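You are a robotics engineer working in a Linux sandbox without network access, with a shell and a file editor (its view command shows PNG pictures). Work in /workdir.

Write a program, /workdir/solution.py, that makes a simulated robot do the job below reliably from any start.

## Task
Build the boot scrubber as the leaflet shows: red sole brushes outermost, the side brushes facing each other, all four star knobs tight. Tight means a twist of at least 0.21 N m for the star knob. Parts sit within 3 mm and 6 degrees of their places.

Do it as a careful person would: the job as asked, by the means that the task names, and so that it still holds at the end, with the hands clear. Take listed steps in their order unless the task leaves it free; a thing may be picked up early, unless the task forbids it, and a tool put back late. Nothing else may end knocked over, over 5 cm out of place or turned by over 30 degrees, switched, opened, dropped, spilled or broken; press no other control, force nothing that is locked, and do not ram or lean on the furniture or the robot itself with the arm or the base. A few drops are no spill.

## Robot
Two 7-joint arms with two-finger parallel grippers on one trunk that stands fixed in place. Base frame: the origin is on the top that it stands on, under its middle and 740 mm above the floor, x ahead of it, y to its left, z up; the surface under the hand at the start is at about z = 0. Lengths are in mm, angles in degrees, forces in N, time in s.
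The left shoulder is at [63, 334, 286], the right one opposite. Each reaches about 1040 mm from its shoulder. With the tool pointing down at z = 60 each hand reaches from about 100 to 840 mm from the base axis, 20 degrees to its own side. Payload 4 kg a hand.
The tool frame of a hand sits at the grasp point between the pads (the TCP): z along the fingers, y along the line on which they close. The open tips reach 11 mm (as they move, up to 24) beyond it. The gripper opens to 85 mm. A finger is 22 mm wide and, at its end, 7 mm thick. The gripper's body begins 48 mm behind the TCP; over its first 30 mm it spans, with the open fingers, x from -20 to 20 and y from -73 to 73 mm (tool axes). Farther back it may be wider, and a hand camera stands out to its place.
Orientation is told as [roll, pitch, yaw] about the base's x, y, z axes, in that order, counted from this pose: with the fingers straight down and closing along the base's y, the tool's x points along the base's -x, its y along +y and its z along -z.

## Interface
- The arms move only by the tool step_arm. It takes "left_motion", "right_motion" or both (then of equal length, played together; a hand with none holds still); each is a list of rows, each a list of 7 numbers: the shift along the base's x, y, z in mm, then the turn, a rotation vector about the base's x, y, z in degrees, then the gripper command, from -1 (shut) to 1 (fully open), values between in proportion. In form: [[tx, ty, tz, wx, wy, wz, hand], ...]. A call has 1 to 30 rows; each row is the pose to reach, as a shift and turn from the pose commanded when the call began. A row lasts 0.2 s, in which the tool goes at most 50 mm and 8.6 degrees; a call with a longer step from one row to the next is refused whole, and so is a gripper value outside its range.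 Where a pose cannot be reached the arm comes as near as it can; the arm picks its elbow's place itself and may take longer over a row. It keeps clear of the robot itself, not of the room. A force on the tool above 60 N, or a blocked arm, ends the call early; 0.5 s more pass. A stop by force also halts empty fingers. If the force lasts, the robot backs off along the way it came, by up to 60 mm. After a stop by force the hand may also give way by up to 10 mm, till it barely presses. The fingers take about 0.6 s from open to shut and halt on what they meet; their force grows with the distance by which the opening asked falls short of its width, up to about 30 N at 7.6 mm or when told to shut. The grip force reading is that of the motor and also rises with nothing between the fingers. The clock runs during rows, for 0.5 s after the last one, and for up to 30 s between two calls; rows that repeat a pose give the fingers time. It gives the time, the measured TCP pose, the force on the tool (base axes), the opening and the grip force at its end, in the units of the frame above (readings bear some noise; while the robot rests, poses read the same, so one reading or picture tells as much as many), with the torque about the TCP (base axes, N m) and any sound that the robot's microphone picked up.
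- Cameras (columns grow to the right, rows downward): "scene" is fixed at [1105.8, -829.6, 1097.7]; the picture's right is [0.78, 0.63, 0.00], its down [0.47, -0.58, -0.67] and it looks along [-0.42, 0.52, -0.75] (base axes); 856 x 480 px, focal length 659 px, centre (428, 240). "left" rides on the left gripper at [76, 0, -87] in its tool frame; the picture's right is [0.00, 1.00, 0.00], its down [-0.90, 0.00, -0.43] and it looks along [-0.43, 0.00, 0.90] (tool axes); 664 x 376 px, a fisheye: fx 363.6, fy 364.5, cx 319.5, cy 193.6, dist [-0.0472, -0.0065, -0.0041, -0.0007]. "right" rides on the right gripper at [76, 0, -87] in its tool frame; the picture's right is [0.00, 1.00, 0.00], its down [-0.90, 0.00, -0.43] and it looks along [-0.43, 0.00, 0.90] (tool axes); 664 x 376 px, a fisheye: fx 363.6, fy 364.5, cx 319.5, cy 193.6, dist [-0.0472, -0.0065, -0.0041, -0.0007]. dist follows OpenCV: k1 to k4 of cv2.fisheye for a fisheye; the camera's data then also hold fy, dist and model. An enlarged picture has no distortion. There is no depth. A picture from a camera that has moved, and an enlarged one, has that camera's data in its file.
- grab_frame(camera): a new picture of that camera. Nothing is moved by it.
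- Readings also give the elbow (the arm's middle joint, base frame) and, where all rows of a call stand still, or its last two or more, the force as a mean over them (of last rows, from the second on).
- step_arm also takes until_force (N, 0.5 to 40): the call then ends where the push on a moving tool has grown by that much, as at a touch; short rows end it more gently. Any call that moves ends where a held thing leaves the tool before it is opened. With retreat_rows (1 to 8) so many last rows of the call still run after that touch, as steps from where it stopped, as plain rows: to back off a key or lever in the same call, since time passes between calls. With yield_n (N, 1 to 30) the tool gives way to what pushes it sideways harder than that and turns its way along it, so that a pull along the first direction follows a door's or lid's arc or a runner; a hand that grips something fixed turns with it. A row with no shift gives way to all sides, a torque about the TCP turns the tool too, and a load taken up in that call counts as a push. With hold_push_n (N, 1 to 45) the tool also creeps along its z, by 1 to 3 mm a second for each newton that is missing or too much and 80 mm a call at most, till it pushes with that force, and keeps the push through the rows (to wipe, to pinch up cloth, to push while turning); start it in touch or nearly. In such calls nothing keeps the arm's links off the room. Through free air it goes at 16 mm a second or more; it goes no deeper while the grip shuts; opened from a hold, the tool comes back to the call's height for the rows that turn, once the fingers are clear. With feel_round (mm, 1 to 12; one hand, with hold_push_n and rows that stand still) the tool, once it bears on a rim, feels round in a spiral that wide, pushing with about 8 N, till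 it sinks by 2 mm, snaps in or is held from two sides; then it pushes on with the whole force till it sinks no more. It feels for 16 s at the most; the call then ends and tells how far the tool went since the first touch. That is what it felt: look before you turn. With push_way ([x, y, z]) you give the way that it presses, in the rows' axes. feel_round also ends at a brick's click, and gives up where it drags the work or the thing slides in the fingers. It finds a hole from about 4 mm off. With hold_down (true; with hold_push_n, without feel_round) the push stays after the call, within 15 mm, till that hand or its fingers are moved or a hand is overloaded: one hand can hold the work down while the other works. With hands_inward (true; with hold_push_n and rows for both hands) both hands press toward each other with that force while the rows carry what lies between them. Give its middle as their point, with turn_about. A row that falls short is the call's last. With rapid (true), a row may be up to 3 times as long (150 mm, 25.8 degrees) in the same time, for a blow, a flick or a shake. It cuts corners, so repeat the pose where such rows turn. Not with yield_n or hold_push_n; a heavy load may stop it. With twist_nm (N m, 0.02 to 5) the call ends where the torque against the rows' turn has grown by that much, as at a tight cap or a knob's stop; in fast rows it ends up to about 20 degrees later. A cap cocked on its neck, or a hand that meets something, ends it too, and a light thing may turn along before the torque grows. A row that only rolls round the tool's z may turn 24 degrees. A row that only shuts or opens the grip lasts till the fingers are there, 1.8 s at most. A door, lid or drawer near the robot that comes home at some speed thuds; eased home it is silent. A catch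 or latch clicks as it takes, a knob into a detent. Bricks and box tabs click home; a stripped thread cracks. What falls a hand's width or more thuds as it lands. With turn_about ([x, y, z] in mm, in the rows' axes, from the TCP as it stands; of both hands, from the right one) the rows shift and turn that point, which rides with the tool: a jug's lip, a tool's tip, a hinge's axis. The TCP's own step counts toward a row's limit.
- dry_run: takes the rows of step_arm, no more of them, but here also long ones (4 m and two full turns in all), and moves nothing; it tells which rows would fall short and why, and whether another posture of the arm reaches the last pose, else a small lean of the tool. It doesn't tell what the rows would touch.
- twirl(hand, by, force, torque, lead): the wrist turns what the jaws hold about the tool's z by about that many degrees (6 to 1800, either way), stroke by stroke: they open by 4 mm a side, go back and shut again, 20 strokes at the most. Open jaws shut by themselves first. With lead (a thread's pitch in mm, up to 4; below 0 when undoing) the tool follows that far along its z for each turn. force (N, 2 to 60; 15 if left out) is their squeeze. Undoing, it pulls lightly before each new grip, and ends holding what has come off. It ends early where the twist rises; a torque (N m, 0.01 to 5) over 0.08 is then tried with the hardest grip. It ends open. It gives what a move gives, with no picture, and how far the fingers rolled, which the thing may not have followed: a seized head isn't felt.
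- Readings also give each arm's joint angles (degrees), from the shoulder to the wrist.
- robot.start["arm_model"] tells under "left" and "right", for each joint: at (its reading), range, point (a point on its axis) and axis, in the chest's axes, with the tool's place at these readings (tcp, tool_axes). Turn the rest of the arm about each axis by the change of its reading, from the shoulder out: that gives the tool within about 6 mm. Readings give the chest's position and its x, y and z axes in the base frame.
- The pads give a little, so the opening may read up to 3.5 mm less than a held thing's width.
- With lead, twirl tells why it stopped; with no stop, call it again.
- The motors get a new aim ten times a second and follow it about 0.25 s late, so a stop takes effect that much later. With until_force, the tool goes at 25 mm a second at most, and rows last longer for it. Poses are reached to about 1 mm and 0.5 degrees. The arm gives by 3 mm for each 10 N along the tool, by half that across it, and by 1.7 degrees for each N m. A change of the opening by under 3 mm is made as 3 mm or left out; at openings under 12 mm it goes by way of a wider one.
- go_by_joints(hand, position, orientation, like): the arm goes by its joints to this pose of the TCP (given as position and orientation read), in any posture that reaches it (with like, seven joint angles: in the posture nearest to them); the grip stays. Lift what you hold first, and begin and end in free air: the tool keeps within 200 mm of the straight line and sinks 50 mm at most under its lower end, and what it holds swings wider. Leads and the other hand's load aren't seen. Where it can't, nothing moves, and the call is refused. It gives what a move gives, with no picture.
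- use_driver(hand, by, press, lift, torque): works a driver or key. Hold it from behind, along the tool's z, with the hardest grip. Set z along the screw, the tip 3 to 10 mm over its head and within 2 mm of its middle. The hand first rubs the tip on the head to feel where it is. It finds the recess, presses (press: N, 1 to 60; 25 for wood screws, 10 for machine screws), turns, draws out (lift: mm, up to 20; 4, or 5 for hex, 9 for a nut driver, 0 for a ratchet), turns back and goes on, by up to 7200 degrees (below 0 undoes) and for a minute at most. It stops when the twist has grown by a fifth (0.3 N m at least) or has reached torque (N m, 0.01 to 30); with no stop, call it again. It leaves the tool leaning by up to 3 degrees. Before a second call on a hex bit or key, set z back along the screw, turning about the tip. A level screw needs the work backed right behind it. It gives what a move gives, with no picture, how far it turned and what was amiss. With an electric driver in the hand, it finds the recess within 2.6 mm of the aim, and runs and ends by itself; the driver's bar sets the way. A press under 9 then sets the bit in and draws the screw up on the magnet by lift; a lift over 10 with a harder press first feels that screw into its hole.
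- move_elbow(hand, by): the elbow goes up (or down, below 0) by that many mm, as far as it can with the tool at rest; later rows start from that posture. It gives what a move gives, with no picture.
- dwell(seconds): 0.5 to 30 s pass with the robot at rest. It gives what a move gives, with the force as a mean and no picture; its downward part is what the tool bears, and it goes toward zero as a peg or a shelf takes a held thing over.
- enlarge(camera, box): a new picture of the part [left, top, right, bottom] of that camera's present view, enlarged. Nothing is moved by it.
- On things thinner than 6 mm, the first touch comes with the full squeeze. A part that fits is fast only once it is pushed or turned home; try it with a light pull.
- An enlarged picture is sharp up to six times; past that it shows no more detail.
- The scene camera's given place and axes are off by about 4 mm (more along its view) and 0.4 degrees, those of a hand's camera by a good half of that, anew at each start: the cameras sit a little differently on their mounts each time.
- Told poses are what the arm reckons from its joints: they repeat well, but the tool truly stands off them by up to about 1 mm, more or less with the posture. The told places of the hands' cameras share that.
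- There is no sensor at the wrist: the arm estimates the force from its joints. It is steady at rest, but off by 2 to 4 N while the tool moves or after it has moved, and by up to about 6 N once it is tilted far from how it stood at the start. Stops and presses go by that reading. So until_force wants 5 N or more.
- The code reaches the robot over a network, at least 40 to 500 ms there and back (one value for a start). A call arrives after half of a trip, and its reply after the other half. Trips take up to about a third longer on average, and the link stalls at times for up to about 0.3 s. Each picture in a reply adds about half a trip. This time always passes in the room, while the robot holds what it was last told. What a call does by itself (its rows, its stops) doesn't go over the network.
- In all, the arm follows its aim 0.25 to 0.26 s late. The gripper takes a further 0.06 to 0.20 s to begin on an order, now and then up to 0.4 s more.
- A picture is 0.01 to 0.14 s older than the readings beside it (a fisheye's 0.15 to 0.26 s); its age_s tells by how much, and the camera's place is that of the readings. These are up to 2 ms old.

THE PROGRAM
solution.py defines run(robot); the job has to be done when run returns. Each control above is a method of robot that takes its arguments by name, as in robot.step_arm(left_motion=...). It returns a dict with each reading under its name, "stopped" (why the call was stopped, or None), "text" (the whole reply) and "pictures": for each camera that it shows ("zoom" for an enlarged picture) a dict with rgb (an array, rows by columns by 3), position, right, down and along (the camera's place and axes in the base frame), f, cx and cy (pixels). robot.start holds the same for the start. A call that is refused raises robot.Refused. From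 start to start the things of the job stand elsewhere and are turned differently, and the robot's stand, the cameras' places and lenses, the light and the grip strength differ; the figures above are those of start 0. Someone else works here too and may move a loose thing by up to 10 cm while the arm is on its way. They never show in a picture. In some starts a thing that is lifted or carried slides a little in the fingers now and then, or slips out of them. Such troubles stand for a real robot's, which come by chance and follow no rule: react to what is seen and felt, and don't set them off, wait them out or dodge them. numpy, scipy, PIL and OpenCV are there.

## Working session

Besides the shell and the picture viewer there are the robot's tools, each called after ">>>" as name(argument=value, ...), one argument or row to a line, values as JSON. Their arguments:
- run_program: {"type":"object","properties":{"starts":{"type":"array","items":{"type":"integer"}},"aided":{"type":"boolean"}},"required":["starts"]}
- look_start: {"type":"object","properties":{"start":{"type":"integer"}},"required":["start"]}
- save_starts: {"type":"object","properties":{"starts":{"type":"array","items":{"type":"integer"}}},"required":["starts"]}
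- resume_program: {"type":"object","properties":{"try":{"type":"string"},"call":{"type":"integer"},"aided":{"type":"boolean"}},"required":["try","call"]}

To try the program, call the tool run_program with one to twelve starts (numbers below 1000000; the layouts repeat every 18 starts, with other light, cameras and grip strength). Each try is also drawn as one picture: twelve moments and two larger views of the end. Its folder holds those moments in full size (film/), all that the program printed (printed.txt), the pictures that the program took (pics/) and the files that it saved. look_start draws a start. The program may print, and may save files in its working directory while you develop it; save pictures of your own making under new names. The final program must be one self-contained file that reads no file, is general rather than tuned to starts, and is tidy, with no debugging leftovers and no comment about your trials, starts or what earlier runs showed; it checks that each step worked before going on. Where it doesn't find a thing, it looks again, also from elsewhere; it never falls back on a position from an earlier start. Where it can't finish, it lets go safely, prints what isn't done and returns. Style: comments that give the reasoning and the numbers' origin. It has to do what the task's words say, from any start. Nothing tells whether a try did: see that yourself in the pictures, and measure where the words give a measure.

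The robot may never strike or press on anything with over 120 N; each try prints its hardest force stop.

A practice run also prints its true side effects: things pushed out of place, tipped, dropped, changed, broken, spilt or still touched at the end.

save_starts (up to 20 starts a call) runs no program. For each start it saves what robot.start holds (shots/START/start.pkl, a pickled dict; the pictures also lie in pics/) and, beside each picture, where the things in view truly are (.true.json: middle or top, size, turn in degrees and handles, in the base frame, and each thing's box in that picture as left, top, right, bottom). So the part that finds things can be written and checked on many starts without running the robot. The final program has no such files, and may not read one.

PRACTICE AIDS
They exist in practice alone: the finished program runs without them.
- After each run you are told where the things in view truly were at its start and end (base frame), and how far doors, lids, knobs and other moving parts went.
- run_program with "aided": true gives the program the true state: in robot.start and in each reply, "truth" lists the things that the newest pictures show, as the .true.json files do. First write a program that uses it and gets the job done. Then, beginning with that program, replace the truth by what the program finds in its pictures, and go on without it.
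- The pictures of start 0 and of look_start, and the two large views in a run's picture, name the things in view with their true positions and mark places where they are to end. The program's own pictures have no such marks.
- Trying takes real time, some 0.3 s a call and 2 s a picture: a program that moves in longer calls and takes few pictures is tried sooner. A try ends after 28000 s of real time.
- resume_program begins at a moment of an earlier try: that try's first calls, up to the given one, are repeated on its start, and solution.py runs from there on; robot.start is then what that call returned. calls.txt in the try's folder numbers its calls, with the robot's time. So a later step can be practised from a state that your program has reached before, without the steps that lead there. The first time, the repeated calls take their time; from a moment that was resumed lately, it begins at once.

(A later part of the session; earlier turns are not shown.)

```bash
cd /workdir && ls && wc -l src/*.py && cat src/d_job.py
```

```text
build.sh
dev
dv.py
h.sh
kin.py
l.sh
m.py
mont.py
pics
runs
shots
solution.py
src
src_016
src_018
src_019
src_024
start0
v.py
  253 src/a_model.py
  260 src/b_vision.py
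  197 src/c_arm.py
  626 src/d_job.py
 1336 total


# ---------------------------------------------------------------------------------- the job

# How sure a pose is, by axis (see fit).
FLAT = (5, 5, 0.01, 0.01, 0.01, 1)  # a thing that lies at a known height
CALIBRATED = (5, 5, 2, 0.01, 0.01, 1)  # the plate: the camera's height is off by up to 1 mm
UNCALIBRATED = (10, 10, 5, 0.3, 0.3, 2)

MARKS_SEEN, RIM_SEEN = 0.45, 0.7  # the agreement from which they count as found

LEVELS = (0.0, FLOOR, PLATE_TOP, CLAMP.rest, 97.0)  # parts lie flat there; 97 is a side brush's top
HEAPS = (20.0, 33.0, BRISTLE_TOP, 97.0)  # a fallen part may lie on others
PITCH = 1.25  # of the M8 studs
TWIST = 0.35  # N m: well over the 0.21 asked, and under what the pads can hold (over 0.5)
# Where a part doesn't go in: shifts along and across it, and turns that move its ends as much.
NUDGES = [pose(x, y, 0, yaw) for x, y, yaw in (
    (0, 0, 0), (1, 0, 0), (-1, 0, 0), (0, 1, 0), (0, -1, 0), (0, 0, 0.5), (0, 0, -0.5),
    (0, 0, 0), (1.4, 1.4, 0), (-1.4, -1.4, 0), (1.4, -1.4, 0), (-1.4, 1.4, 0))]


@dataclass
class Grasp:
    arm: Arm
    point: np.ndarray  # between the lowest corners of the finger tips
    yaw: float
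    lean: float
    width: float
    opening: float = FULL_OPEN

    @property
    def pose(self):
        tips = tool(*self.point, self.yaw, self.lean)  # a finger is 22 mm wide
        return raised(tips, 11 * np.sin(np.radians(self.lean))) @ pose(z=-tip_reach(self.width))

    def room(self, obstacles):
        return room(apply(self.pose, hand_points(self.opening)), obstacles)


def grasp_of(arm, kind, T, yaw, lean):
    """How a part lying at T is taken for mounting."""
    point = apply(T, [0, (kind.low[1] + kind.high[1]) / 2, kind.tips]) - kind.offset * pose(yaw=yaw)[:3, 0]
    point[2] = max(point[2], min(T[2, 3], FLOOR) + 1.5)
    return Grasp(arm, point, yaw, lean, kind.width, kind.width + 14)


def shallow_grasps(arm, kind, T, yaw):
    """Holds anywhere along a part by the bare last 6 mm of the pads, which need the least room."""
    for x in np.arange(kind.low[0] + 8, kind.high[0] - 7, 8):
        for z in {high[2] - 6 for _, high in kind.boxes}:
            between_pads = [b for b in kind.boxes if abs(x) < b[1, 0] + 11 and z < b[1, 2]]
            if between_pads and all(abs(abs(x) - b[1, 0] - 4) > 7 for b in between_pads):
                low, high = np.min(between_pads, (0, 1))[1], np.max(between_pads, (0, 1))[1]
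                yield Grasp(arm, apply(T, [x, (low + high) / 2, z]), yaw, 0, high - low, high - low + 5)


def turns_of(kind, T):
    """Guesses for a fit: a knob's lobes may point anywhere."""
    return [T @ pose(yaw=turn) for turn in (range(0, 51, 10) if kind is KNOB else [0])]


def around(T):
    """Guesses for a fit: two arms' views of one thing may lie 2.5 mm apart."""
    return [T @ pose(x, y) for x, y in ((0, 0), (1.5, 0), (-1.5, 0), (0, 1.5), (0, -1.5))]


def lies_flat(T):
    return slant(T) < 0.2 and np.isclose(T[2, 3], LEVELS, atol=0.1).any()


@dataclass
class Load:
    """A part in the fingers."""
    arm: Arm
    kind: Kind
    origin: np.ndarray  # where it was taken
    first: np.ndarray   # its pose in the tool as it was taken
    held: np.ndarray    # its pose in the tool as last seen

    @property
    def pose(self):
        return self.arm.pose @ self.held


class Job:
    def __init__(self, robot):
        self.robot = robot
        self.arms = [Arm(robot, name) for name in ('right', 'left')]
        self.plate = None
        self.done = []   # the seats that are filled
        self.seen = {seat.kind: [] for seat in SEATS}  # loose parts, as last seen
        self.load = None
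        self.berth = None  # where the part in work lay flat
        self.vacated = []  # where brushes lay on a floor
        self.nudges = cycle(NUDGES)

    # ------------------------------------------------------------------------------ looking

    def built(self, margin=0.0, plate=None):
        """The boxes of the parts that are mounted."""
        plate = self.plate if plate is None else plate
        return [b for seat in self.done for b in placed(plate @ seat.pose, seat.kind.boxes, margin)]

    def obstacles(self):
        loose = [b for kind, poses in self.seen.items() for T in poses for b in placed(T, kind.boxes)]
        return [] if self.plate is None else placed(self.plate, PLATE.boxes) + self.built() + loose

    def arms_by_distance(self, point):
        return sorted(self.arms, key=lambda arm: np.linalg.norm(arm.shoulder[:2] - point[:2]))

    def make_way(self, arm):
        for other in self.arms:
            if other is not arm:
                other.park()

    def look_at(self, arm, point, distance, like):
        goal = arm.aimed_at(point, distance, like)
        while room(apply(goal, hand_points(FULL_OPEN)), self.obstacles()) < 10:
            goal = raised(goal, 10)
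        self.make_way(arm)
        arm.travel(goal, rest=2)
        return arm.look()

    def look_down(self, point, distance, lean=LEAN):
        """With the nearer arm, its wrist on its own side, where it reaches farthest."""
        arm = self.arms_by_distance(point)[0]
        arm.set_opening(FULL_OPEN)
        return self.look_at(arm, point, distance, tool(0, 0, 0, 180 - 90 * arm.side, lean))

    # ------------------------------------------------------------------------------ the plate

    def count(self, kind):
        return sum(seat.kind is kind for seat in self.done)

    def marks(self):
        """The tops of the pins and studs that no part covers yet."""
        if self.count(SIDE) == 2:
            return STUB_EDGES[self.count(KNOB) * len(STUB_EDGES) // 4:]
        return np.vstack([STUD_EDGES, PIN_EDGES[len(self.done) * len(PIN_EDGES) // 4:]])

    def fit_plate(self, picture, guess, spread, far=False):
        """Fits the marks, which are exact, with a little help from the rim, which is found from
        farther off. Returns the pose and how well the marks and the rim agree with it."""
        picture = picture.behind(self.built(-1.0, guess))
        if far:
            guess = fit(picture, guess, PLATE.edges, spread, 8.0)
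        guesses = around(pose(*guess[:2, 3], 0, heading(guess)))
        edges = np.vstack([self.marks(), PLATE.edges * [1, 1, 1, 1, 1, 1, 1, 0.2]])
        T, _ = best_fit(picture, guesses, edges, spread)
        if agreement(picture, T, self.marks())[0] < MARKS_SEEN:
            T = fit(picture, guesses[0], PLATE.edges, spread)
        rim, share = agreement(picture, T, PLATE.edges)
        return T, agreement(picture, T, self.marks())[0], rim * (share > 0.15)

    def look_at_plate(self, spot):
        """From over its middle, the side brushes would hide two of its edges."""
        return self.look_down(spot - [0, 110 if self.count(SIDE) else 0, 0], 380)

    def find_plate(self):
        scene = Picture(self.robot.grab_frame(camera='scene')['pictures']['scene'])
        spots = [T[:3, 3] for T in matches(scene, PLATE, 0.0, 3) if looks_like(scene, PLATE, T)]
        if self.plate is not None:
            spots.insert(0, self.plate[:3, 3])
        for spot in spots + [np.array([x, y, 0.0]) for y in (0, -200, 200) for x in (550, 400, 700)]:
            picture = self.look_at_plate(spot)
            for T in matches(picture, PLATE, 0.0, 3):
                T = pose(*T[:2, 3], 0, wrapped(heading(T), 180))
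                T, marks, rim = self.fit_plate(picture, T, CALIBRATED if self.done else UNCALIBRATED, True)
                if rim > (0.4 if marks > MARKS_SEEN else RIM_SEEN) and picture.shows(T[:3, 3]):
                    self.plate = pose(*T[:2, 3], 0, heading(T))
                    return
        raise Trouble("the plate isn't to be seen")

    def calibrate(self, arm):
        """Views from three sides and at two leans tell the mount's shift and tilt from the plate's
        place; views from beside each other tell its roll from the plate's turn. Returns whether
        they agree, to about half a millimetre."""
        views, own = [], 180 - 90 * arm.side
        for yaw, lean, aside in ((own, 5, 0), (own, LEAN, 110), (own, LEAN, -110), (180, LEAN, 100),
                                 (180, LEAN, -100), (180, 0, 0), (360 - own, 0, 0)):
            point = apply(pose(*self.plate[:2, 3], 50, yaw), [0, aside, 0])
            picture = self.look_at(arm, point, 280, tool(0, 0, 0, yaw, lean))
            T, marks, _ = self.fit_plate(picture, self.plate, UNCALIBRATED, True)
            if marks > MARKS_SEEN:
                views.append((picture, edge_hits(picture, T, self.marks(), 0.6)))
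                arm.correction, self.plate, miss = calibrated(views, self.plate)
        if len(views) >= 5 and miss < 0.9:
            return True
        arm.correction = np.eye(4)
        return False

    def measure_plate(self, picture):
        """Whether the plate is still about in its place. Where the light or a knob hides the
        marks, the rim tells."""
        T, marks, rim = self.fit_plate(picture, self.plate, CALIBRATED)
        if marks > MARKS_SEEN or rim > RIM_SEEN:
            self.plate = T
        return self.plate is T

    # ------------------------------------------------------------------------------ loose parts

    def loose(self, picture, kind, level):
        """What is built hides itself and all behind it from the search. Seen aslant, a mounted
        sleeve still peeps out of that cover, and any knob on a stud may be fast on it."""
        taken = [self.plate @ seat.pose for seat in SEATS
                 if seat.kind is kind and (kind is KNOB or kind is SLEEVE and seat in self.done)]
        return [T for T in detect(picture.behind(self.built(2.0)), kind, level)
                if all(apart(T, place) > 18 for place in taken)]

    def search(self, kind):
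        """Yields rough poses of loose parts: those seen before, then those of a new look round."""
        spots = [(0, -340), (0, 340), (0, 0), (0, -480), (0, 480), (-150, -300), (-150, 300)]
        while True:
            while self.seen[kind]:
                yield self.seen[kind].pop(0)
            if not spots:
                return
            picture = self.look_down(apply(self.plate, [*spots.pop(0), 0]), 420)
            for other in {seat.kind for seat in SEATS if seat not in self.done}:
                self.seen[other] = distinct(self.loose(picture, other, other.rest) + self.seen[other])
            # One that lies on others goes first. A scraper can't stand on them.
            heaped = [T for level in HEAPS if kind is not SCRAPER
                      for T in self.loose(picture, kind, level) if T[2, 3] > kind.rest + 5]
            self.seen[kind] = distinct(self.seen[kind][::-1] + heaped)[::-1]

    def inspect(self, kind, rough):
        """Measures the part from close by. Returns None if it isn't there any more."""
        picture = self.look_down(apply(rough, [0, 0, kind.top]), 170 if kind.round else 230)
        z = rough[2, 3]
        for level in (z, kind.rest, z - 6, z + 6):  # seen from afar, its height is unsure
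            found = sorted(self.loose(picture, kind, level), key=lambda T: apart(T, rough))
            there = bool(found) and apart(found[0], rough) < 15
            if there:
                break
        self.seen[kind] = distinct(found + self.seen[kind])[int(there):]
        if not there:
            return None
        T = found[0]
        for small in (SLEEVE, KNOB):  # what seemed one from afar, but lies within this part, is none
            self.seen[small] = [P for P in self.seen[small] if room([P[:3, 3]], placed(T, kind.boxes)) > 8]
        level = min(LEVELS, key=lambda z: abs(z - T[2, 3]) - 2 * (z == kind.rest))
        if abs(T[2, 3] - level) > 3.5 or slant(T) > 2:
            return T
        return fit(picture, pose(*T[:2, 3], level, heading(T)), kind.edges, FLAT, 2.0)

    def tool_at(self, arm, place, kind, held, spare=-3.0):
        """The tool pose that brings the held part to this place, or None if out of reach."""
        T = place @ inv(held)
        turns = [180 + arm.bearing(place) - heading(T)] if kind.round else np.arange(0, 360, kind.period)
        poses = sorted((place @ pose(yaw=turn) @ inv(held) for turn in turns),
                       key=lambda T: abs(heading(T) - 180 + 45 * arm.side))
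        return next((T for T in poses if arm.reaches(T, spare)), None)

    def yaws(self, arm, kind, T):
        """The headings of the hand that suit a part, best first."""
        axes = [heading(T)]
        if kind.round:  # they stand in rows along the plate, with the tray's rim close beside them
            axes = heading(self.plate) + np.array([90, 45, 135, 0])
        yaws = [yaw for axis in axes for yaw in
                sorted([axis % 360, (axis + 180) % 360], key=lambda yaw: abs(yaw - 180 + 90 * arm.side))]
        if kind is KNOB:  # one pad on a lobe and the other on two, so that it doesn't turn in them
            yaws = [yaw + wrapped(heading(T) - 90 - yaw, kind.period / 2) for yaw in yaws]
        return yaws

    def plan(self, kind, T, place):
        """A grasp with room for the hand that can bring the part from T to the place, or None."""
        obstacles = self.obstacles()
        for arm, spare, lean in product(self.arms_by_distance(T[:3, 3]), (4, 0), kind.leans):
            for yaw in self.yaws(arm, kind, T):
                grasp = grasp_of(arm, kind, T, yaw, lean)
                goal = self.tool_at(arm, place, kind, inv(grasp.pose) @ T, spare)
                if goal is not None and arm.reaches(grasp.pose, spare):
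                    for play, needed in ((14, 1.5), (10, 1.5), (6, 0)):
                        grasp.opening = kind.width + play
                        if grasp.room(obstacles) > needed:
                            return grasp
        return None

    def berths(self, kind, near):
        """Free and flat places to put a part down, the nearest first."""
        if not kind.round:
            return [] if self.berth is None else [self.berth]
        # A round part wouldn't find its peg again, but the floor where brushes lay is free. The
        # fingers need 40 mm round it, and the hand above them 90 mm from what is built.
        spots = [T @ pose(x) for T in self.vacated for x in (0, -40, 40, -80, 80)]
        obstacles, plate = self.obstacles(), placed(self.plate, PLATE.boxes)
        spots = [T for T in spots if room([T[:3, 3]], obstacles) > 40 and room([T[:3, 3]], plate) > 90]
        ledges = [raised(self.plate @ seat.pose, SIDE.top) for seat in self.done if seat.kind is SIDE]
        return sorted(spots, key=lambda T: apart(T, near)) + ledges

    def fetch(self, seat):
        """Finds and takes a part for the seat."""
        kind, place = seat.kind, self.plate @ seat.pose
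        for rough in islice(self.search(kind), 12):
< truncated lines 320-340 >
...self.pull_clear(kind, T)
        raise Trouble(f'no {kind.name} is to be had')

    def close_on(self, kind, T, grasp):
        """Looks once more from just above, goes down and grips. Returns where the part lies, or
        None if it has been moved."""
        arm = grasp.arm
        self.make_way(arm)
        arm.set_opening(grasp.opening)
        arm.travel(raised(grasp.pose, kind.high[2] + 15), rest=2)
        picture = arm.look()
        now, quality = best_fit(picture, [T], kind.edges, FLAT)
        if quality < 0.6 * kind.quality and lies_flat(T):
            self.seen[kind].insert(0, T)
            return None
        goal = pose(*(now - T)[:2, 3]) @ grasp.pose if lies_flat(T) else grasp.pose
        if arm.feel(goal, 5, 10):
            if arm.pose[2, 3] > goal[2, 3] + 6:
                raise Trouble(f'the fingers met something on the way to the {kind.name}')
            arm.go(raised(arm.aim, 1.5))  # a tip stands on the tray's rim, a rail or a clip
        arm.grip(0)
        if abs(arm.opening - grasp.width) > 3:
            raise Trouble(f'the fingers shut to {arm.opening:.0f} mm, not on the {kind.name}')
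        return now

    def take(self, kind, T, grasp):
        arm, flat = grasp.arm, lies_flat(T)
        T = self.close_on(kind, T, grasp)
        if T is None:
            return False
        # The pads have drawn the part to their middle, but it still stands on its level.
        T, _ = best_fit(arm.look(), turns_of(kind, T), kind.edges, (4, 4, 0.01, 0.01, 0.01, 3))
        self.load = Load(arm, kind, T, inv(arm.pose) @ T, inv(arm.pose) @ T)
        if flat:
            self.berth = T
            if kind in (RED, BLACK, SIDE) and T[2, 3] < FLOOR + 1:
                self.vacated.append(T)
        arm.lift()
        return True

    def pull_clear(self, kind, T):
        """Draws a part that lies too close to another a little aside, so that the fingers fit."""
        obstacles = self.obstacles()
        arm = self.arms_by_distance(T[:3, 3])[0]
        yaw = self.yaws(arm, kind, T)[0]
        grasps = [grasp for grasp in shallow_grasps(arm, kind, T, yaw) if arm.reaches(grasp.pose)]
        if kind.round or not grasps:
            return

        def worth(shift):  # room counts up to 4 mm, and short ways are better
            moved_to = T @ pose(*shift)
            body = apply(raised(moved_to, 3), points_in(kind.boxes))
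            gap = grasp_of(arm, kind, moved_to, yaw, LEAN).room(obstacles)
            return min(gap, room(body, obstacles), 4) - 0.05 * np.linalg.norm(shift)

        shift = max(((x, y) for x in (0, -20, 20) for y in range(-24, 25, 4)), key=worth)
        grasp = max(grasps, key=lambda grasp: min(grasp.room(obstacles), 3)
                    - 0.005 * np.linalg.norm(grasp.point - T[:3, 3]))
        if shift == (0, 0) or grasp.room(obstacles) < 0 or self.close_on(kind, T, grasp) is None:
            return
        way = pose(*T[:3, :3] @ [*shift, 0])
        start = arm.aim
        arm.move(raised(start, 2), raised(way @ start, 2), way @ start, stride=4, until_force=15)
        arm.grip(grasp.opening)
        arm.rise()
        self.seen[kind].insert(0, way @ T)

    def watch(self, picture=None):
        """Measures how the load lies in the fingers; the pads leave it free in their plane only."""
        load = self.load
        arm, kind = load.arm, load.kind
        if abs(arm.opening - kind.width) > 3:
            raise Trouble(f'the {kind.name} has slipped from the fingers')
        picture = picture or arm.look()
        # The scraper's narrow top tells nothing of its depth, but any slide moves its end.
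        blind = kind in (SCRAPER, KNOB)
        depth = 0.01 if blind else 4
        spread = (4, 4 if kind.round else 1, depth, 0.01, 0.01 if kind.round else depth, 3)
        guesses = [raised(load.pose, -drop) for drop in ((0,) if blind else (0, 6, 12))]
        T, quality = best_fit(picture, guesses, kind.edges, spread)
        if quality < 0.6 * kind.quality:
            raise Trouble(f"the {kind.name} isn't to be seen as it was taken")
        load.held = inv(arm.pose) @ T
        slide = steps_of(inv(load.first) @ load.held)
        if np.abs(slide[[0, 1, 2, 4]]).max() > {SCRAPER: 1.2, KNOB: 2.0}.get(kind, 8.0):
            raise Trouble(f'the {kind.name} has slid in the fingers')

    def set_down(self, place):
        """Carries the load high and lowers it by feel, as it may hang lower than known."""
        arm, kind = self.load.arm, self.load.kind
        goal = self.tool_at(arm, place, kind, self.load.held)
        if goal is None:
            goal = place @ inv(self.load.held)
        arm.travel(raised(goal, 45), CARRY + 25, rest=2)
        arm.feel(raised(goal, -4), 4, 10)
        self.seen[kind].insert(0, place)
        self.berth = None
        self.let_go()

    def let_go(self):
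        arm, kind = self.load.arm, self.load.kind
        arm.grip(kind.width + 5)  # next to a mounted sole brush there is room for no more
        self.load = None
        arm.rise()

    # ------------------------------------------------------------------------------ mounting

    def over(self, seat, z, nudge=np.eye(4)):
        """The tool pose that holds the load over its seat, with its underside at z."""
        load = self.load
        place = raised(self.plate @ seat.pose @ nudge, z - seat.pose[2, 3])
        T = self.tool_at(load.arm, place, load.kind, load.held)
        if T is None:
            raise Trouble(f"the {load.kind.name}'s seat is out of reach")
        return T

    def sinks(self, seat, z, nudge, stride, force):
        """Lowers the load to z. A bar with one end on a pin turns in the pads at little force,
        so its higher end has to be down as well."""
        load = self.load
        load.arm.feel(self.over(seat, z, nudge), stride, force)
        if load.kind is not SLEEVE:  # a stud that comes through a sleeve hides its top
            self.watch()
        T = inv(self.plate) @ load.pose
        return T[2, 3] + load.kind.high[0] * abs(T[2, 0]) < z + 3

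    def bites(self, seat, nudge):
        """Starts the knob's thread under a light push, and tries it with a light pull."""
        arm = self.load.arm
        arm.feel(self.over(seat, seat.entry - 7, nudge), 2, 8)
        arm.press(8, 150, 15)
        height = arm.pose[2, 3]
        arm.move(raised(arm.aim, 11), stride=1.5, until_force=20)
        return arm.pose[2, 3] < height + 2.5

    def mount(self, seat):
        load = self.load
        arm, kind = load.arm, load.kind
        like = self.over(seat, seat.pose[2, 3])
        behind = 30 * pose(yaw=heading(like))[:3, 0]
        if kind.round:  # from the inner side, the stud's top stands out against the plate's rim
            point = apply(self.plate, [seat.pose[0, 3], seat.pose[1, 3] / 2, STUD_TOP]) + behind
        else:  # the far studs show on both sides of the load
            point = self.plate[:3, 3] - behind
        picture = self.look_at(arm, point, 200 if kind.round else 300, like)
        self.watch(picture)
        if not self.measure_plate(picture.behind(placed(load.pose, kind.boxes, 1.0))):
            raise Trouble("the plate isn't where it was")
        arm.travel(self.over(seat, seat.entry + 18), rest=2)
        picture = arm.look()
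        self.watch(picture)
        if kind is SCRAPER:  # its slots leave only 1 mm, so the plate is measured again from here
            self.measure_plate(picture.behind(placed(load.pose, kind.boxes, 1.0)))
        # A scraper that meets a slot's wall tilts unseen in the pads, so it gets one try a grasp.
        for nudge in islice(self.nudges, 1 if kind is SCRAPER else 7):
            arm.go(self.over(seat, seat.entry + 3, nudge), stride=4, rest=2, until_force=15)
            if kind is KNOB:
                is_in = self.bites(seat, nudge)
            else:
                is_in = self.sinks(seat, seat.entry - 7, nudge, 2, 8) \
                    and self.sinks(seat, seat.pose[2, 3] + seat.release, nudge, 4, 12)
            if is_in:
                return self.let_go()
            ends = load.kind.high[0] * abs(load.pose[2, 0])
            arm.go(raised(arm.aim, max(10, seat.entry + 5 + ends - load.pose[2, 3])), stride=4, rest=0)
        raise Trouble(f"the {kind.name} doesn't go in")

    def see_knob(self, seat):
        """The arm for a knob, and the knob's pose (None if it isn't on its stud). Seen aslant,
        its height shows as a shift off the stud."""
        place = self.plate @ seat.pose
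        arm = self.arms_by_distance(place[:3, 3])[0]
        arm.set_opening(FULL_OPEN)
        guesses = [raised(T, z) for z in (0, 4, 8) for T in turns_of(KNOB, place)]
        for aside in (0, -60, 60):
            upright = tool(0, 0, 0, 180 + arm.bearing(place) + aside * arm.side)
            picture = self.look_at(arm, apply(place, [0, 0, KNOB.top]), 150, upright)
            T, quality = best_fit(picture, guesses, KNOB.edges, (0.3, 0.3, 5, 0.01, 0.01, 3))
            if quality > 0.4 and looks_like(picture, KNOB, T):
                return arm, T
        return arm, None

    def twirl(self, arm, T, by, torque):
        """Turns the knob that stands at T. Returns the twist at which that ended, or 0."""
        grasp = grasp_of(arm, KNOB, T, 180 + arm.bearing(T), 0)
        arm.set_opening(grasp.opening)
        arm.go(raised(grasp.pose, 22), rest=2)
        if arm.feel(grasp.pose, 5, 10):
            raise Trouble('the fingers met something on the way to the star knob')
        why = arm.call('twirl', hand=arm.name, by=by, force=20, torque=torque,
                       lead=PITCH if by > 0 else -PITCH)['stopped'] or ''
        arm.rise()
        if 'nothing' in why or arm.opening < KNOB.width:
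            raise Trouble("the fingers didn't find the star knob")
        slip = re.search(r'slip, at about ([\d.]+) N m', why)
        return float(slip[1]) if slip else torque if 'torque asked for' in why else 0.0

    def tighten(self, seat):
        """The twist is only estimated from the joints. So a knob counts as tight once it is down
        on the brush, two twirls in a row have ended at the twist, and the last left its lobes
        where they were."""
        place = self.plate @ seat.pose
        sights, stops = [], 0
        for _ in range(12):  # a twirl gives about 900 degrees; 7 mm of thread take 2000
            arm, T = self.see_knob(seat)
            if T is None:
                raise Trouble("the star knob isn't to be seen on its stud")
            sights.append(T)
            gap, descent = T[2, 3] - place[2, 3], sights[0][2, 3] - T[2, 3]
            grip_at = raised(place, max(0.0, gap))
            if stops < 2 or abs(wrapped(heading(T) - heading(sights[-2]), KNOB.period)) > 5:
                stops = stops + 1 if self.twirl(arm, grip_at, 1800, TWIST) > 0.8 * TWIST else 0
            elif gap < 3.5 or descent > 4:  # half of the thread's 7 mm
                return
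            else:  # stuck high up, it is cross-threaded and has to go back a little
                self.twirl(arm, grip_at, -150, 2 * TWIST)
                stops = 0
        raise Trouble("the star knob doesn't get tight")

    def sits(self, seat):
        """Whether the part is seen in its seat, from above or else aslant. Its pins, slots or
        studs hold it to 1 mm, and off them it stands 10 mm high; the limit lies between."""
        kind, place = seat.kind, self.plate @ seat.pose
        if kind is KNOB:
            return self.see_knob(seat)[1] is not None
        spread = (3, 3, 1 if kind.round else 5, 0.01, 0.01, 3)  # a small outline tells no height
        for lean in (LEAN, 10):
            picture = self.look_down(apply(place, [0, 0, kind.top]), 150 if kind.round else 230, lean)
            picture = picture.behind(placed(self.plate, STUD_BOXES, 1.0))
            T, quality = best_fit(picture, around(place), kind.edges, spread)
            if quality > 0.5 and np.abs(steps_of(inv(place) @ T)[:3]).max() < 4.5:
                return True
        return False

    # ------------------------------------------------------------------------------ the whole

    def free_hands(self):
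        """A part still held goes to its berth, to be taken afresh, and both hands come up."""
        if self.load is not None:
            load = self.load
            load.arm.move(rest=3)  # fingers that lost their part take that long to shut
            if load.arm.opening > 2.5 and load.arm.command < -0.99:
                if load.pose[2, 3] < STUD_TOP:
                    load.arm.lift()
                load.arm.rise(stride=10)
                berths = [T for T in self.berths(load.kind, load.origin)
                          if self.tool_at(load.arm, T, load.kind, load.held) is not None]
                self.set_down(berths[0] if berths else load.origin)
            self.load = None
        for arm in self.arms:
            if arm.aim[2, 3] < CARRY - 5:
                arm.grip(arm.opening + 5)
                arm.rise()

    def install(self, seat):
        self.berth, self.nudges = None, cycle(NUDGES)
        for again in range(10):
            try:
                if again:  # whatever went wrong may have moved things
                    self.free_hands()
                    self.seen = {kind: [] for kind in self.seen}
                    if not self.measure_plate(self.look_at_plate(self.plate[:3, 3])):
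                        self.find_plate()
                if not (again and self.sits(seat)):
                    self.fetch(seat)
                    self.mount(seat)
                    if seat.kind is not KNOB and not self.sits(seat):
                        raise Trouble(f"the {seat.kind.name} isn't seen in its seat")
                if seat.kind is KNOB:
                    self.tighten(seat)
                return
            except Trouble as trouble:
                print(f'Part {len(self.done) + 1} of {len(SEATS)}: {trouble}.')
        raise Trouble(f"the {seat.kind.name} couldn't be fitted")

    def prepare(self):
        for arm in self.arms:
            arm.unfold()
        for _ in range(3):
            self.find_plate()
            if all(self.calibrate(arm) for arm in self.arms):
                return
        raise Trouble("the views of the plate don't agree")

    def build(self):
        self.prepare()
        for seat in SEATS:
            self.install(seat)
            self.done.append(seat)

    def leave(self):
        self.free_hands()
        for arm in self.arms:
            arm.park()


def succeeds(step):
    try:
        step()
    except Trouble as trouble:
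        print(f'Stopped: {trouble}.')
        return False
    return True


def run(robot):
    job = Job(robot)
    built = succeeds(job.build)
    if not succeeds(job.leave):  # a hand that was held back has let go by now
        succeeds(job.leave)
    missing = ', '.join(seat.kind.name for seat in SEATS if seat not in job.done)
    print('The boot scrubber is built.' if built else f'Not done: {missing}.')
```

```bash
cd /workdir && sed -n 316,345p src/d_job.py && cat src/c_arm.py
```

```text
        raise Trouble(f'no {kind.name} is to be had')

    def close_on(self, kind, T, grasp):
        """Looks once more from just above, goes down and grips. Returns where the part lies, or
        None if it has been moved."""
        arm = grasp.arm
        self.make_way(arm)
        arm.set_opening(grasp.opening)
        arm.travel(raised(grasp.pose, kind.high[2] + 15), rest=2)
        picture = arm.look()
        now, quality = best_fit(picture, [T], kind.edges, FLAT)
        if quality < 0.6 * kind.quality and lies_flat(T):
            self.seen[kind].insert(0, T)
            return None
        goal = pose(*(now - T)[:2, 3]) @ grasp.pose if lies_flat(T) else grasp.pose
        if arm.feel(goal, 5, 10):
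            if arm.pose[2, 3] > goal[2, 3] + 6:
                raise Trouble(f'the fingers met something on the way to the {kind.name}')
            arm.go(raised(arm.aim, 1.5))  # a tip stands on the tray's rim, a rail or a clip
        arm.grip(0)
        if abs(arm.opening - grasp.width) > 3:
            raise Trouble(f'the fingers shut to {arm.opening:.0f} mm, not on the {kind.name}')
        return now

    def take(self, kind, T, grasp):
        arm, flat = grasp.arm, lies_flat(T)
        T = self.close_on(kind, T, grasp)
        if T is None:
            return False
        # The pads have drawn the part to their middle, but it still stands on its level.


# ---------------------------------------------------------------------------------- moving

class Arm:
    """One arm with its gripper and its camera."""

    def __init__(self, robot, name):
        self.robot, self.name = robot, name
        self.side = 1 if name == 'left' else -1
        self.shoulder = np.array([60.0, 330.0 * self.side, 286.0])
        self.home = tool(420, 470 * self.side, 300, 180)
        # The position readings stand up to 1.5 mm off the places told with the pictures. All is
        # reckoned as the pictures have it, so that offset is taken off the readings.
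        self.offset = np.subtract(robot.start[name + '_position'],
                                  (told_camera(robot.start['pictures'][name]) @ inv(CAMERA))[:3, 3])
        self.read(robot.start)
        self.aim = self.pose  # the commanded pose, from which a call's rows count
        self.correction = np.eye(4)  # from the camera's told pose to its true one
        self.command = 1.0

    def read(self, reply):
        roll, pitch, yaw = reply[self.name + '_orientation']
        self.pose = pose(*(reply[self.name + '_position'] - self.offset), yaw, pitch, roll) @ DOWN
        self.opening = reply[self.name + '_width']
        self.roll = reply[self.name + '_joint angles'][6]
        self.elbow_height = reply[self.name + '_elbow'][2]

    def call(self, control, aim=None, **arguments):
        """Runs a control that moves the arm and that should leave it commanded to aim."""
        try:
            reply = getattr(self.robot, control)(**arguments)
        except self.robot.Refused as refusal:
            raise Trouble(f'{control} was refused: {refusal}')
        self.read(reply)
        # No reading tells the commanded pose. The tool ends some 0.3 mm off it by chance, so a
        # small difference is believed only in part; a larger one is the arm giving to a push.
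        if aim is None or reply['stopped']:
            self.aim = self.pose
        else:
            off = steps_of(inv(aim) @ self.pose)
            self.aim = aim @ motion(0.3 * off * (np.abs(off).max() < 2.5))
        return reply

    def bearing(self, T):
        """The direction from the shoulder to T."""
        return np.degrees(np.arctan2(*(T[1::-1, 3] - self.shoulder[1::-1])))

    def stretch(self, T):
        """The distance from the shoulder to the wrist."""
        return np.linalg.norm(apply(T, WRIST) - self.shoulder)

    def slope(self, T):
        """How steeply the upper arm rises with the tool at T and the elbow at its highest."""
        stretch = self.stretch(T)
        bend = (UPPER_ARM ** 2 + stretch ** 2 - FOREARM ** 2) / (2 * UPPER_ARM * stretch)
        rise = (apply(T, WRIST) - self.shoulder)[2] / stretch
        return np.degrees(np.arcsin(rise) + np.arccos(np.clip(bend, -1, 1)))

    def reaches(self, T, spare=0.0):
        """The links and the elbow's range bound the stretch; the last joint's range of 175
        degrees either way bounds the heading. The way there comes from above. Toward the middle
        the upper arm (55 mm in radius) passes over the leaflet, whose top is only 30 mm under
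        the shoulder and may stand 100 mm from it; that takes a slope of 17 degrees."""
        stretches = self.stretch(T), self.stretch(raised(T, CARRY - T[2, 3]))
        return 265 + spare < min(stretches) and max(stretches) < 724 - spare \
            and abs(heading(T) - 180 - self.bearing(T)) < 160 - spare \
            and (self.side * self.bearing(T) > -20 or self.slope(T) > 19 + spare / 2)

    def within_reach(self, T):
        """T, shifted on its level toward or away from the shoulder as far as needed."""
        way = pose(yaw=self.bearing(T))[:2, 0]
        for _ in range(100):
            if 290 < self.stretch(T) < 710:
                break
            T = pose(*way * (5 if self.stretch(T) < 500 else -5)) @ T
        return T

    def unfold(self):
        """Swings the hand from its start, next to the last joint's limit, to mid range."""
        self.move(pose(450, 380 * self.side, 380) @ pose(*-self.pose[:3, 3]) @ self.pose)
        elbow_up = [-20.0, 40.0, 0.0, 85.0, 0.0, 50.0, 20.0]
        self.call('go_by_joints', self.home, hand=self.name, position=self.home[:3, 3].tolist(),
                  orientation=[0, 0, 180], like=elbow_up)

    def follow(self, start, poses, **options):
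        rows = [[*(T[:3, 3] - start[:3, 3]), *steps_of(T @ inv(start))[3:], self.command] for T in poses]
        options[self.name + '_motion'] = np.round(rows, 3).tolist()
        return self.call('step_arm', poses[-1], **options)['stopped']

    def path(self, *goals, stride=40.0):
        """The commanded pose and, from it, one pose a row straight to each goal in turn."""
        # Large turns keep away from heading 0, where the last joint's range ends. After turning
        # a knob the hand may stand past it; that joint's angle (mirrored for the arms) tells.
        rough = 180 + self.bearing(self.aim) - self.side * self.roll
        path, now = [self.aim], rough + wrapped(heading(self.aim) - rough)
        for goal in goals:
            turn = heading(goal) - now
            turn = wrapped(turn) if abs(wrapped(turn)) < 30 else turn
            path += between(path[-1], goal, turn, stride)
            now += turn
        return path

    def move(self, *goals, stride=40.0, rest=1, **options):
        """Goes straight to each goal in turn. Returns why it was stopped, or None."""
        path = self.path(*goals, stride=stride)
        path += path[-1:] * rest
        for first in range(0, len(path) - 1, 21):  # 21 rows turn by less than half a turn
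            stopped = self.follow(path[first], path[first + 1:first + 22], **options)
            if stopped:
                return stopped
        return None

    def go(self, *goals, **options):
        """A move through free air, which has to arrive. After a contact the commanded pose may
        lie some millimetres off the tool's; that shows at the move's end and is then made good."""
        for path in (goals, goals[-1:]):
            stopped = self.move(*path, **options)
            short = np.linalg.norm(self.pose[:3, 3] - goals[-1][:3, 3])
            if stopped or short < 2:
                break
            self.aim = self.pose
        if stopped or short > 4:
            raise Trouble(f'the {self.name} hand ended {short:.0f} mm short ({stopped})')

    def feel(self, goal, stride, force):
        """Goes straight down or up. Returns whether a touch stopped it or holds it back."""
        if self.move(goal, stride=stride, until_force=force):
            self.aim = raised(goal, self.pose[2, 3] - goal[2, 3])
        return abs(self.pose[2, 3] - goal[2, 3]) > 3

    def lift(self):
        """Lifts by feel. The parts weigh under 3 N, so what resists is fast and is let go."""
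        stopped = self.move(raised(self.aim, 20), stride=5, rest=0, until_force=15)
        if stopped:
            self.grip(self.opening + 8)
            raise Trouble(f'the {self.name} hand could not lift ({stopped})')

    def rise(self, stride=20.0):
        self.go(raised(self.aim, max(10.0, CARRY - self.aim[2, 3])), stride=stride, rest=0)

    def travel(self, goal, height=CARRY, **options):
        """Up, across and down. With the TCP at CARRY, a held part's underside clears the studs.
        The elbow sinks as the hand turns, so it is lifted after each quarter turn (11 rows)."""
        way = self.path(*(raised(T, max(0.0, height - T[2, 3])) for T in (self.aim, goal)))
        for first in range(1, len(way), 11):
            self.go(*way[first:first + 11], rest=0)
            self.lift_elbow()
        self.go(goal, **options)

    def lift_elbow(self):
        """Keeps the upper arm off the leaflet. At a slope of 45 degrees it is far from it."""
        sine = min(np.sin(np.radians(self.slope(self.pose))) - 0.05, np.sin(np.radians(45)))
        if self.elbow_height < self.shoulder[2] + UPPER_ARM * sine:
            self.call('move_elbow', self.aim, hand=self.name, by=400)  # as far as it goes

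    def park(self):
        if np.linalg.norm(self.pose[:3, 3] - self.home[:3, 3]) > 10:
            self.travel(self.home, rest=0)

    def set_opening(self, opening):
        """Sets the opening that the next move asks for."""
        self.command = float(np.clip(2 * opening / FULL_OPEN - 1, -1, 1))

    def grip(self, opening):
        self.set_opening(opening)
        self.move(rest=2)

    def press(self, force, turn, rows):
        """Pushes along the fingers while it turns clockwise, as seen from above."""
        steps = [[0, 0, 0, 0, 0, -turn * (k + 1) / rows, self.command] for k in range(rows)]
        return self.call('step_arm', hold_push_n=force, **{self.name + '_motion': steps})

    def aimed_at(self, point, distance, like):
        """The tool pose, turned as like, whose camera has the point straight ahead."""
        camera = like @ CAMERA
        return self.within_reach(pose(*(point - apply(camera, [0, 0, distance]))) @ like)

    def look(self):
        """The middle of the fisheye's view, 67 degrees square, without distortion."""
        shot = self.robot.enlarge(camera=self.name, box=[132, 0, 508, 376])['pictures']['zoom']
        told = told_camera(shot) @ inv(CAMERA)
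        self.offset += 0.2 * (self.pose - told)[:3, 3].clip(-1, 1)  # a mean, as readings are noisy
        self.pose = told
        return Picture(shot, self.correction, placed(self.pose, finger_boxes(self.opening), 1.5))


def between(start, goal, turn, stride):
    """Poses on the straight way, at most stride and 8 degrees apart, with that turn about the
    vertical."""
    shift = goal[:3, 3] - start[:3, 3]
    rest = steps_of(inv(pose(yaw=turn) @ start) @ goal) * [0, 0, 0, 1, 1, 1]
    count = int(np.ceil(max(np.linalg.norm(shift) / stride, (abs(turn) + np.linalg.norm(rest)) / 8) - 0.001))
    poses = [pose(yaw=turn * k / count) @ start @ motion(rest * k / count) for k in range(1, count + 1)]
    for k, T in enumerate(poses, 1):
        T[:3, 3] = start[:3, 3] + shift * k / count
    return poses
```

```bash
cd /workdir && cat src/a_model.py
```

```text
"""Builds the boot scrubber in the order of its leaflet.

Steps: four sole brushes on the pins (red outermost), two scrapers in their slots, then on the
studs two clamp bars, four sleeves, two side brushes (bristles inward) and four star knobs.

Every part goes through the same round: find it, measure it from close by, take it, measure how
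it lies in the fingers, measure the plate, lower it by feel, let go, and look whether it sits.
The fits leave about 1.5 mm, so each hand camera is first calibrated on the plate. After a step
that didn't work, the hands are freed, all is looked at afresh, and the step is done again.

Units: mm, degrees, N. A pose is a 4 x 4 matrix. A part's own frame has its origin in the middle
of its underside, x along its length and z up.
"""
import re
from copy import copy
from dataclasses import dataclass, replace
from functools import lru_cache
from itertools import chain, cycle, islice, product

import cv2
import numpy as np
from scipy.spatial.transform import Rotation


class Trouble(Exception):
    """A step didn't work; the message says what was seen or felt."""


# ---------------------------------------------------------------------------------- poses

def pose(x=0.0, y=0.0, z=0.0, yaw=0.0, pitch=0.0, roll=0.0):
    T = np.eye(4)
    T[:3, :3] = Rotation.from_euler('xyz', [roll, pitch, yaw], degrees=True).as_matrix()
    T[:3, 3] = x, y, z
    return T


def motion(step):
    """The pose for a shift (3 numbers) and a rotation vector (3 numbers)."""
    T = np.eye(4)
    T[:3, :3] = Rotation.from_rotvec(step[3:6], degrees=True).as_matrix()
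    T[:3, 3] = step[:3]
    return T


def steps_of(T):
    """The inverse of motion()."""
    return np.r_[T[:3, 3], Rotation.from_matrix(T[:3, :3]).as_rotvec(degrees=True)]


def inv(T):
    return np.linalg.inv(T)


def apply(T, points):
    return np.asarray(points, float) @ T[:3, :3].T + T[:3, 3]


def raised(T, dz):
    return pose(z=dz) @ T


def heading(T):
    """The turn about the vertical, read from the y axis, which a lean leaves level."""
    return np.degrees(np.arctan2(-T[0, 1], T[1, 1])) % 360


def wrapped(angle, period=360):
    return (angle + period / 2) % period - period / 2


def slant(T):
    return np.degrees(np.arccos(min(1.0, abs(T[2, 2]))))


def apart(A, B):
    """The distance between two poses, seen from above."""
    return np.linalg.norm((A - B)[:2, 3])


def box(x, y, z):
    """Its low and its high corner, from a range for each axis; a single number means +-."""
    return np.array([(-r, r) if np.isscalar(r) else sorted(r) for r in (x, y, z)], float).T


def placed(T, boxes, margin=0.0):
    return [(T, low - margin, high + margin) for low, high in boxes]


def points_in(boxes):
    """Points at most 7 mm apart, so that no stud (8 mm) passes between them."""
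    grids = [np.meshgrid(*[np.linspace(a, b, 2 + int((b - a) / 7)) for a, b in corners.T])
             for corners in boxes]
    return np.vstack([np.stack(grid, -1).reshape(-1, 3) for grid in grids])


def room(points, obstacles):
    """The least gap between points and placed boxes. All is approached from above, so the
    space under a box counts as filled."""
    gaps = [np.inf]
    for T, low, high in obstacles:
        local = apply(inv(T), points)
        gaps.append(np.maximum((local - high).max(1), (low - local)[:, :2].max(1)).min())
    return min(gaps)


# ---------------------------------------------------------------------------------- the robot

DOWN = np.diag([-1.0, 1.0, -1.0, 1.0])  # the tool's axes at orientation [0, 0, 0]
LEAN = 25.5  # a hand camera looks this far off the tool's z; leant so, it looks straight down
CAMERA = pose(75.65, 0, -86.9, pitch=-LEAN) @ pose(yaw=90)  # in the tool, as pictures tell it
UPPER_ARM, FOREARM, WRIST = 421.0, 314.0, (0, 0, -309.5)  # from the arm model; WRIST in the tool
FULL_OPEN = 85.0
CARRY = 162.0


def tool(x, y, z, yaw, lean=0.0):
    """A tool pose. At yaw 180 the camera is on the far side; a lean lifts the camera."""
    return pose(x, y, z, yaw, lean) @ DOWN


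def tip_reach(opening):
    """How far the tips pass the TCP: they swing on 57 mm links, from 11 mm (open) to 24 mm."""
    return np.sqrt(57.0 ** 2 - ((opening - 12.4) / 2) ** 2) - 33.0


def finger_boxes(opening):
    """The palm and, on each side, the pad, its backing and the links, as the other hand's
    camera shows them."""
    tip, half = tip_reach(opening), opening / 2
    steps = ((11, 0, 7, 0), (8, 0, 14, 7), (18, -2, 14, 40), (13, 0, 33, 48))
    return [box(20, 40, (-80, -48)), box(20, 73, (-80, -68))] + [
        box(x, (side * (half + inner), side * (half + outer)), (-70, tip - back))
        for side in (-1, 1) for x, inner, outer, back in steps]


@lru_cache
def hand_points(opening):
    """The fingers, and behind them the gripper's body with the camera."""
    return points_in(finger_boxes(opening) + [box((-45, 100), 73, (-80, -78))])


# ---------------------------------------------------------------------------------- the parts
# An edge model has one row for each point: place (3), outward normal (3), sign, weight. Sign 1
# means brighter inside the outline, -1 darker, 0 either. All sizes were measured in enlarged
# pictures of the parts.

FLOOR = 5.0  # of the trays


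def circle(x, y, z, radius, sign, weight=1.0, count=20):
    a = np.arange(count) * 2 * np.pi / count
    return np.array([[x + radius * c, y + radius * s, z, c, s, 0, sign, weight]
                     for c, s in zip(np.cos(a), np.sin(a))])


def line(start, end, z, sign, weight=1.0, spacing=4.0):
    """Points along an edge that has the outside on its right."""
    start, way = np.array(start, float), np.subtract(end, start)
    length = np.linalg.norm(way)
    count = max(2, round(length / spacing))
    return np.array([[*(start + way * (k + 0.5) / count), z, way[1] / length, -way[0] / length, 0,
                      sign, weight] for k in range(count)])


def rectangle(length, width, z, sign, weight=1.0, spacing=4.0, end_spacing=2.0):
    a, b = length / 2, width / 2
    return np.vstack([line((-a, -b), (a, -b), z, sign, weight, spacing),
                      line((a, b), (-a, b), z, sign, weight, spacing),
                      line((a, 1 - b), (a, b - 1), z, sign, weight, end_spacing),
                      line((-a, b - 1), (-a, 1 - b), z, sign, weight, end_spacing)])


def star(tip, notch, z, sign):
    """The outline of the knob's seven lobes."""
    corners = [(r * np.cos(k * np.pi / 7), r * np.sin(k * np.pi / 7))
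               for k, r in enumerate([tip, notch] * 7 + [tip])]
    return np.vstack([line(a, b, z, sign, spacing=2.0) for a, b in zip(corners, corners[1:])])


def bar(length, width, z, hole_x, hole_radius):
    return np.vstack([rectangle(length, width, z, 1),
                      circle(-hole_x, 0, z, hole_radius, -1), circle(hole_x, 0, z, hole_radius, -1)])


@dataclass(eq=False)
class Kind:
    name: str
    edges: np.ndarray
    boxes: list          # its body, then its bristles
    period: float        # it looks the same after this turn; 0 if at any turn
    tips: float          # how far over its underside the finger tips end
    offset: float = 0.0  # the pads take it this far toward the camera's end, to show that end
    rest: float = FLOOR  # height of its underside where it waits
    leans: tuple = (LEAN, 33.0, 15.0, 40.0)  # the others serve where the first is out of reach
    quality: float = 0.7  # this share of its outline must lie on edges

    def __post_init__(self):
        self.low, self.high = np.min(self.boxes, (0, 1)), np.max(self.boxes, (0, 1))
        self.width = self.high[1] - self.low[1]
        self.top = float(np.median(self.edges[:, 2]))  # height of the face whose edges are measured
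        self.round = self.period < 90


RED = Kind('red sole brush', bar(209.7, 27.7, 14, 93, 3.8),
           [box(105, 14, (0, 14)), box(78, 11, (14, 38))], 180, tips=2.5, offset=14)
BLACK = replace(RED, name='black sole brush')
SCRAPER = Kind('scraper bar', rectangle(128.6, 4.2, 44, 1, end_spacing=0.4),
               [box(65, 2.5, (0, 44))], 180, tips=18, offset=5)
CLAMP = Kind('clamp bar', bar(225.4, 23.4, 8, 100, 5.1), [box(113, 12, (0, 8))], 180,
             tips=-4, offset=16, rest=13)
SLEEVE = Kind('spacer sleeve', np.vstack([circle(0, 0, 30, 9.9, 0, count=36), circle(0, 0, 30, 4.5, -1)]),
              [box(10, 10, (0, 30))], 0, tips=9, offset=3)
SIDE = Kind('side brush', bar(225.7, 29.7, 36, 100, 4.9),
            [box(113, 15, (0, 36)), box(85, (15, 49), (3, 33))], 360, tips=9, offset=22)
KNOB = Kind('star knob', star(14.9, 12.7, 18, 0), [box(16, 16, (0, 18))], 360 / 7, tips=4,
            leans=(0.0,), quality=0.55)

# The plate's frame lies on the table, with x along the rows of pins.
PLATE_TOP, PIN_TOP, SLOT_TOP, STUD_TOP, BRISTLE_TOP = 9.0, 19.0, 30.0, 105.0, 47.0
STUDS = [(x, y) for y in (93, -93) for x in (100, -100)]
PINS = [(x, y) for x in (69, 23, -23, -69) for y in (-93, 93)]
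PIN_EDGES = np.vstack([circle(x, y, PIN_TOP, 2.2, 1, count=12) for x, y in PINS])
STUD_EDGES = np.vstack([circle(x, y, STUD_TOP, 3.05, 1) for x, y in STUDS])
# Before a side brush's wood a stud's top may be dull or bright, but its chamfer is always darker.
STUB_EDGES = np.vstack([np.vstack([circle(x, y, STUD_TOP, 3.05, 0), circle(x, y, STUD_TOP - 0.8, 3.9, -1)])
                        for x, y in STUDS])
STUD_BOXES = [box((x - 4, x + 4), (y - 4, y + 4), (0, STUD_TOP)) for x, y in STUDS]
PLATE = Kind('plate', rectangle(270, 240, 7.7, -1, spacing=10, end_spacing=10),
             [box(135, 120, (0, PLATE_TOP))] + STUD_BOXES
             + [box((x - 3, x + 3), (y - 3, y + 3), (0, PIN_TOP)) for x, y in PINS]
             + [box((116 * i, 130 * i), (54 * j, 70 * j), (0, SLOT_TOP)) for i in (-1, 1) for j in (-1, 1)],
             180, tips=0)


@dataclass(eq=False)
class Seat:
    kind: Kind
    pose: np.ndarray     # in the plate's frame
    entry: float         # height of the underside at which it meets its pins, slots or studs
    release: float = 0.0  # the fingers let go this far over the seat


# The leaflet's steps. Each height is the one before plus that part's thickness. The fingers must
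# stay over the sole bristles, so clamp bars and sleeves slide the last bit down their studs.
SEATS = (
    [Seat(kind, pose(x, 0, 9, 90), PIN_TOP)
     for kind, x in ((RED, 69), (BLACK, 23), (BLACK, -23), (RED, -69))]
    + [Seat(SCRAPER, pose(x, 0, 9, 90), SLOT_TOP) for x in (123, -123)]
    + [Seat(CLAMP, pose(0, y, 23), STUD_TOP, BRISTLE_TOP + 2 - CLAMP.tips - 23) for y in (-93, 93)]
    + [Seat(SLEEVE, pose(x, y, 31), STUD_TOP, BRISTLE_TOP + 2 - SLEEVE.tips - 31) for x, y in STUDS]
    + [Seat(SIDE, pose(0, y, 61, yaw), STUD_TOP) for y, yaw in ((-93, 0), (93, 180))]
    + [Seat(KNOB, pose(x, y, 97), STUD_TOP) for x, y in STUDS])
```

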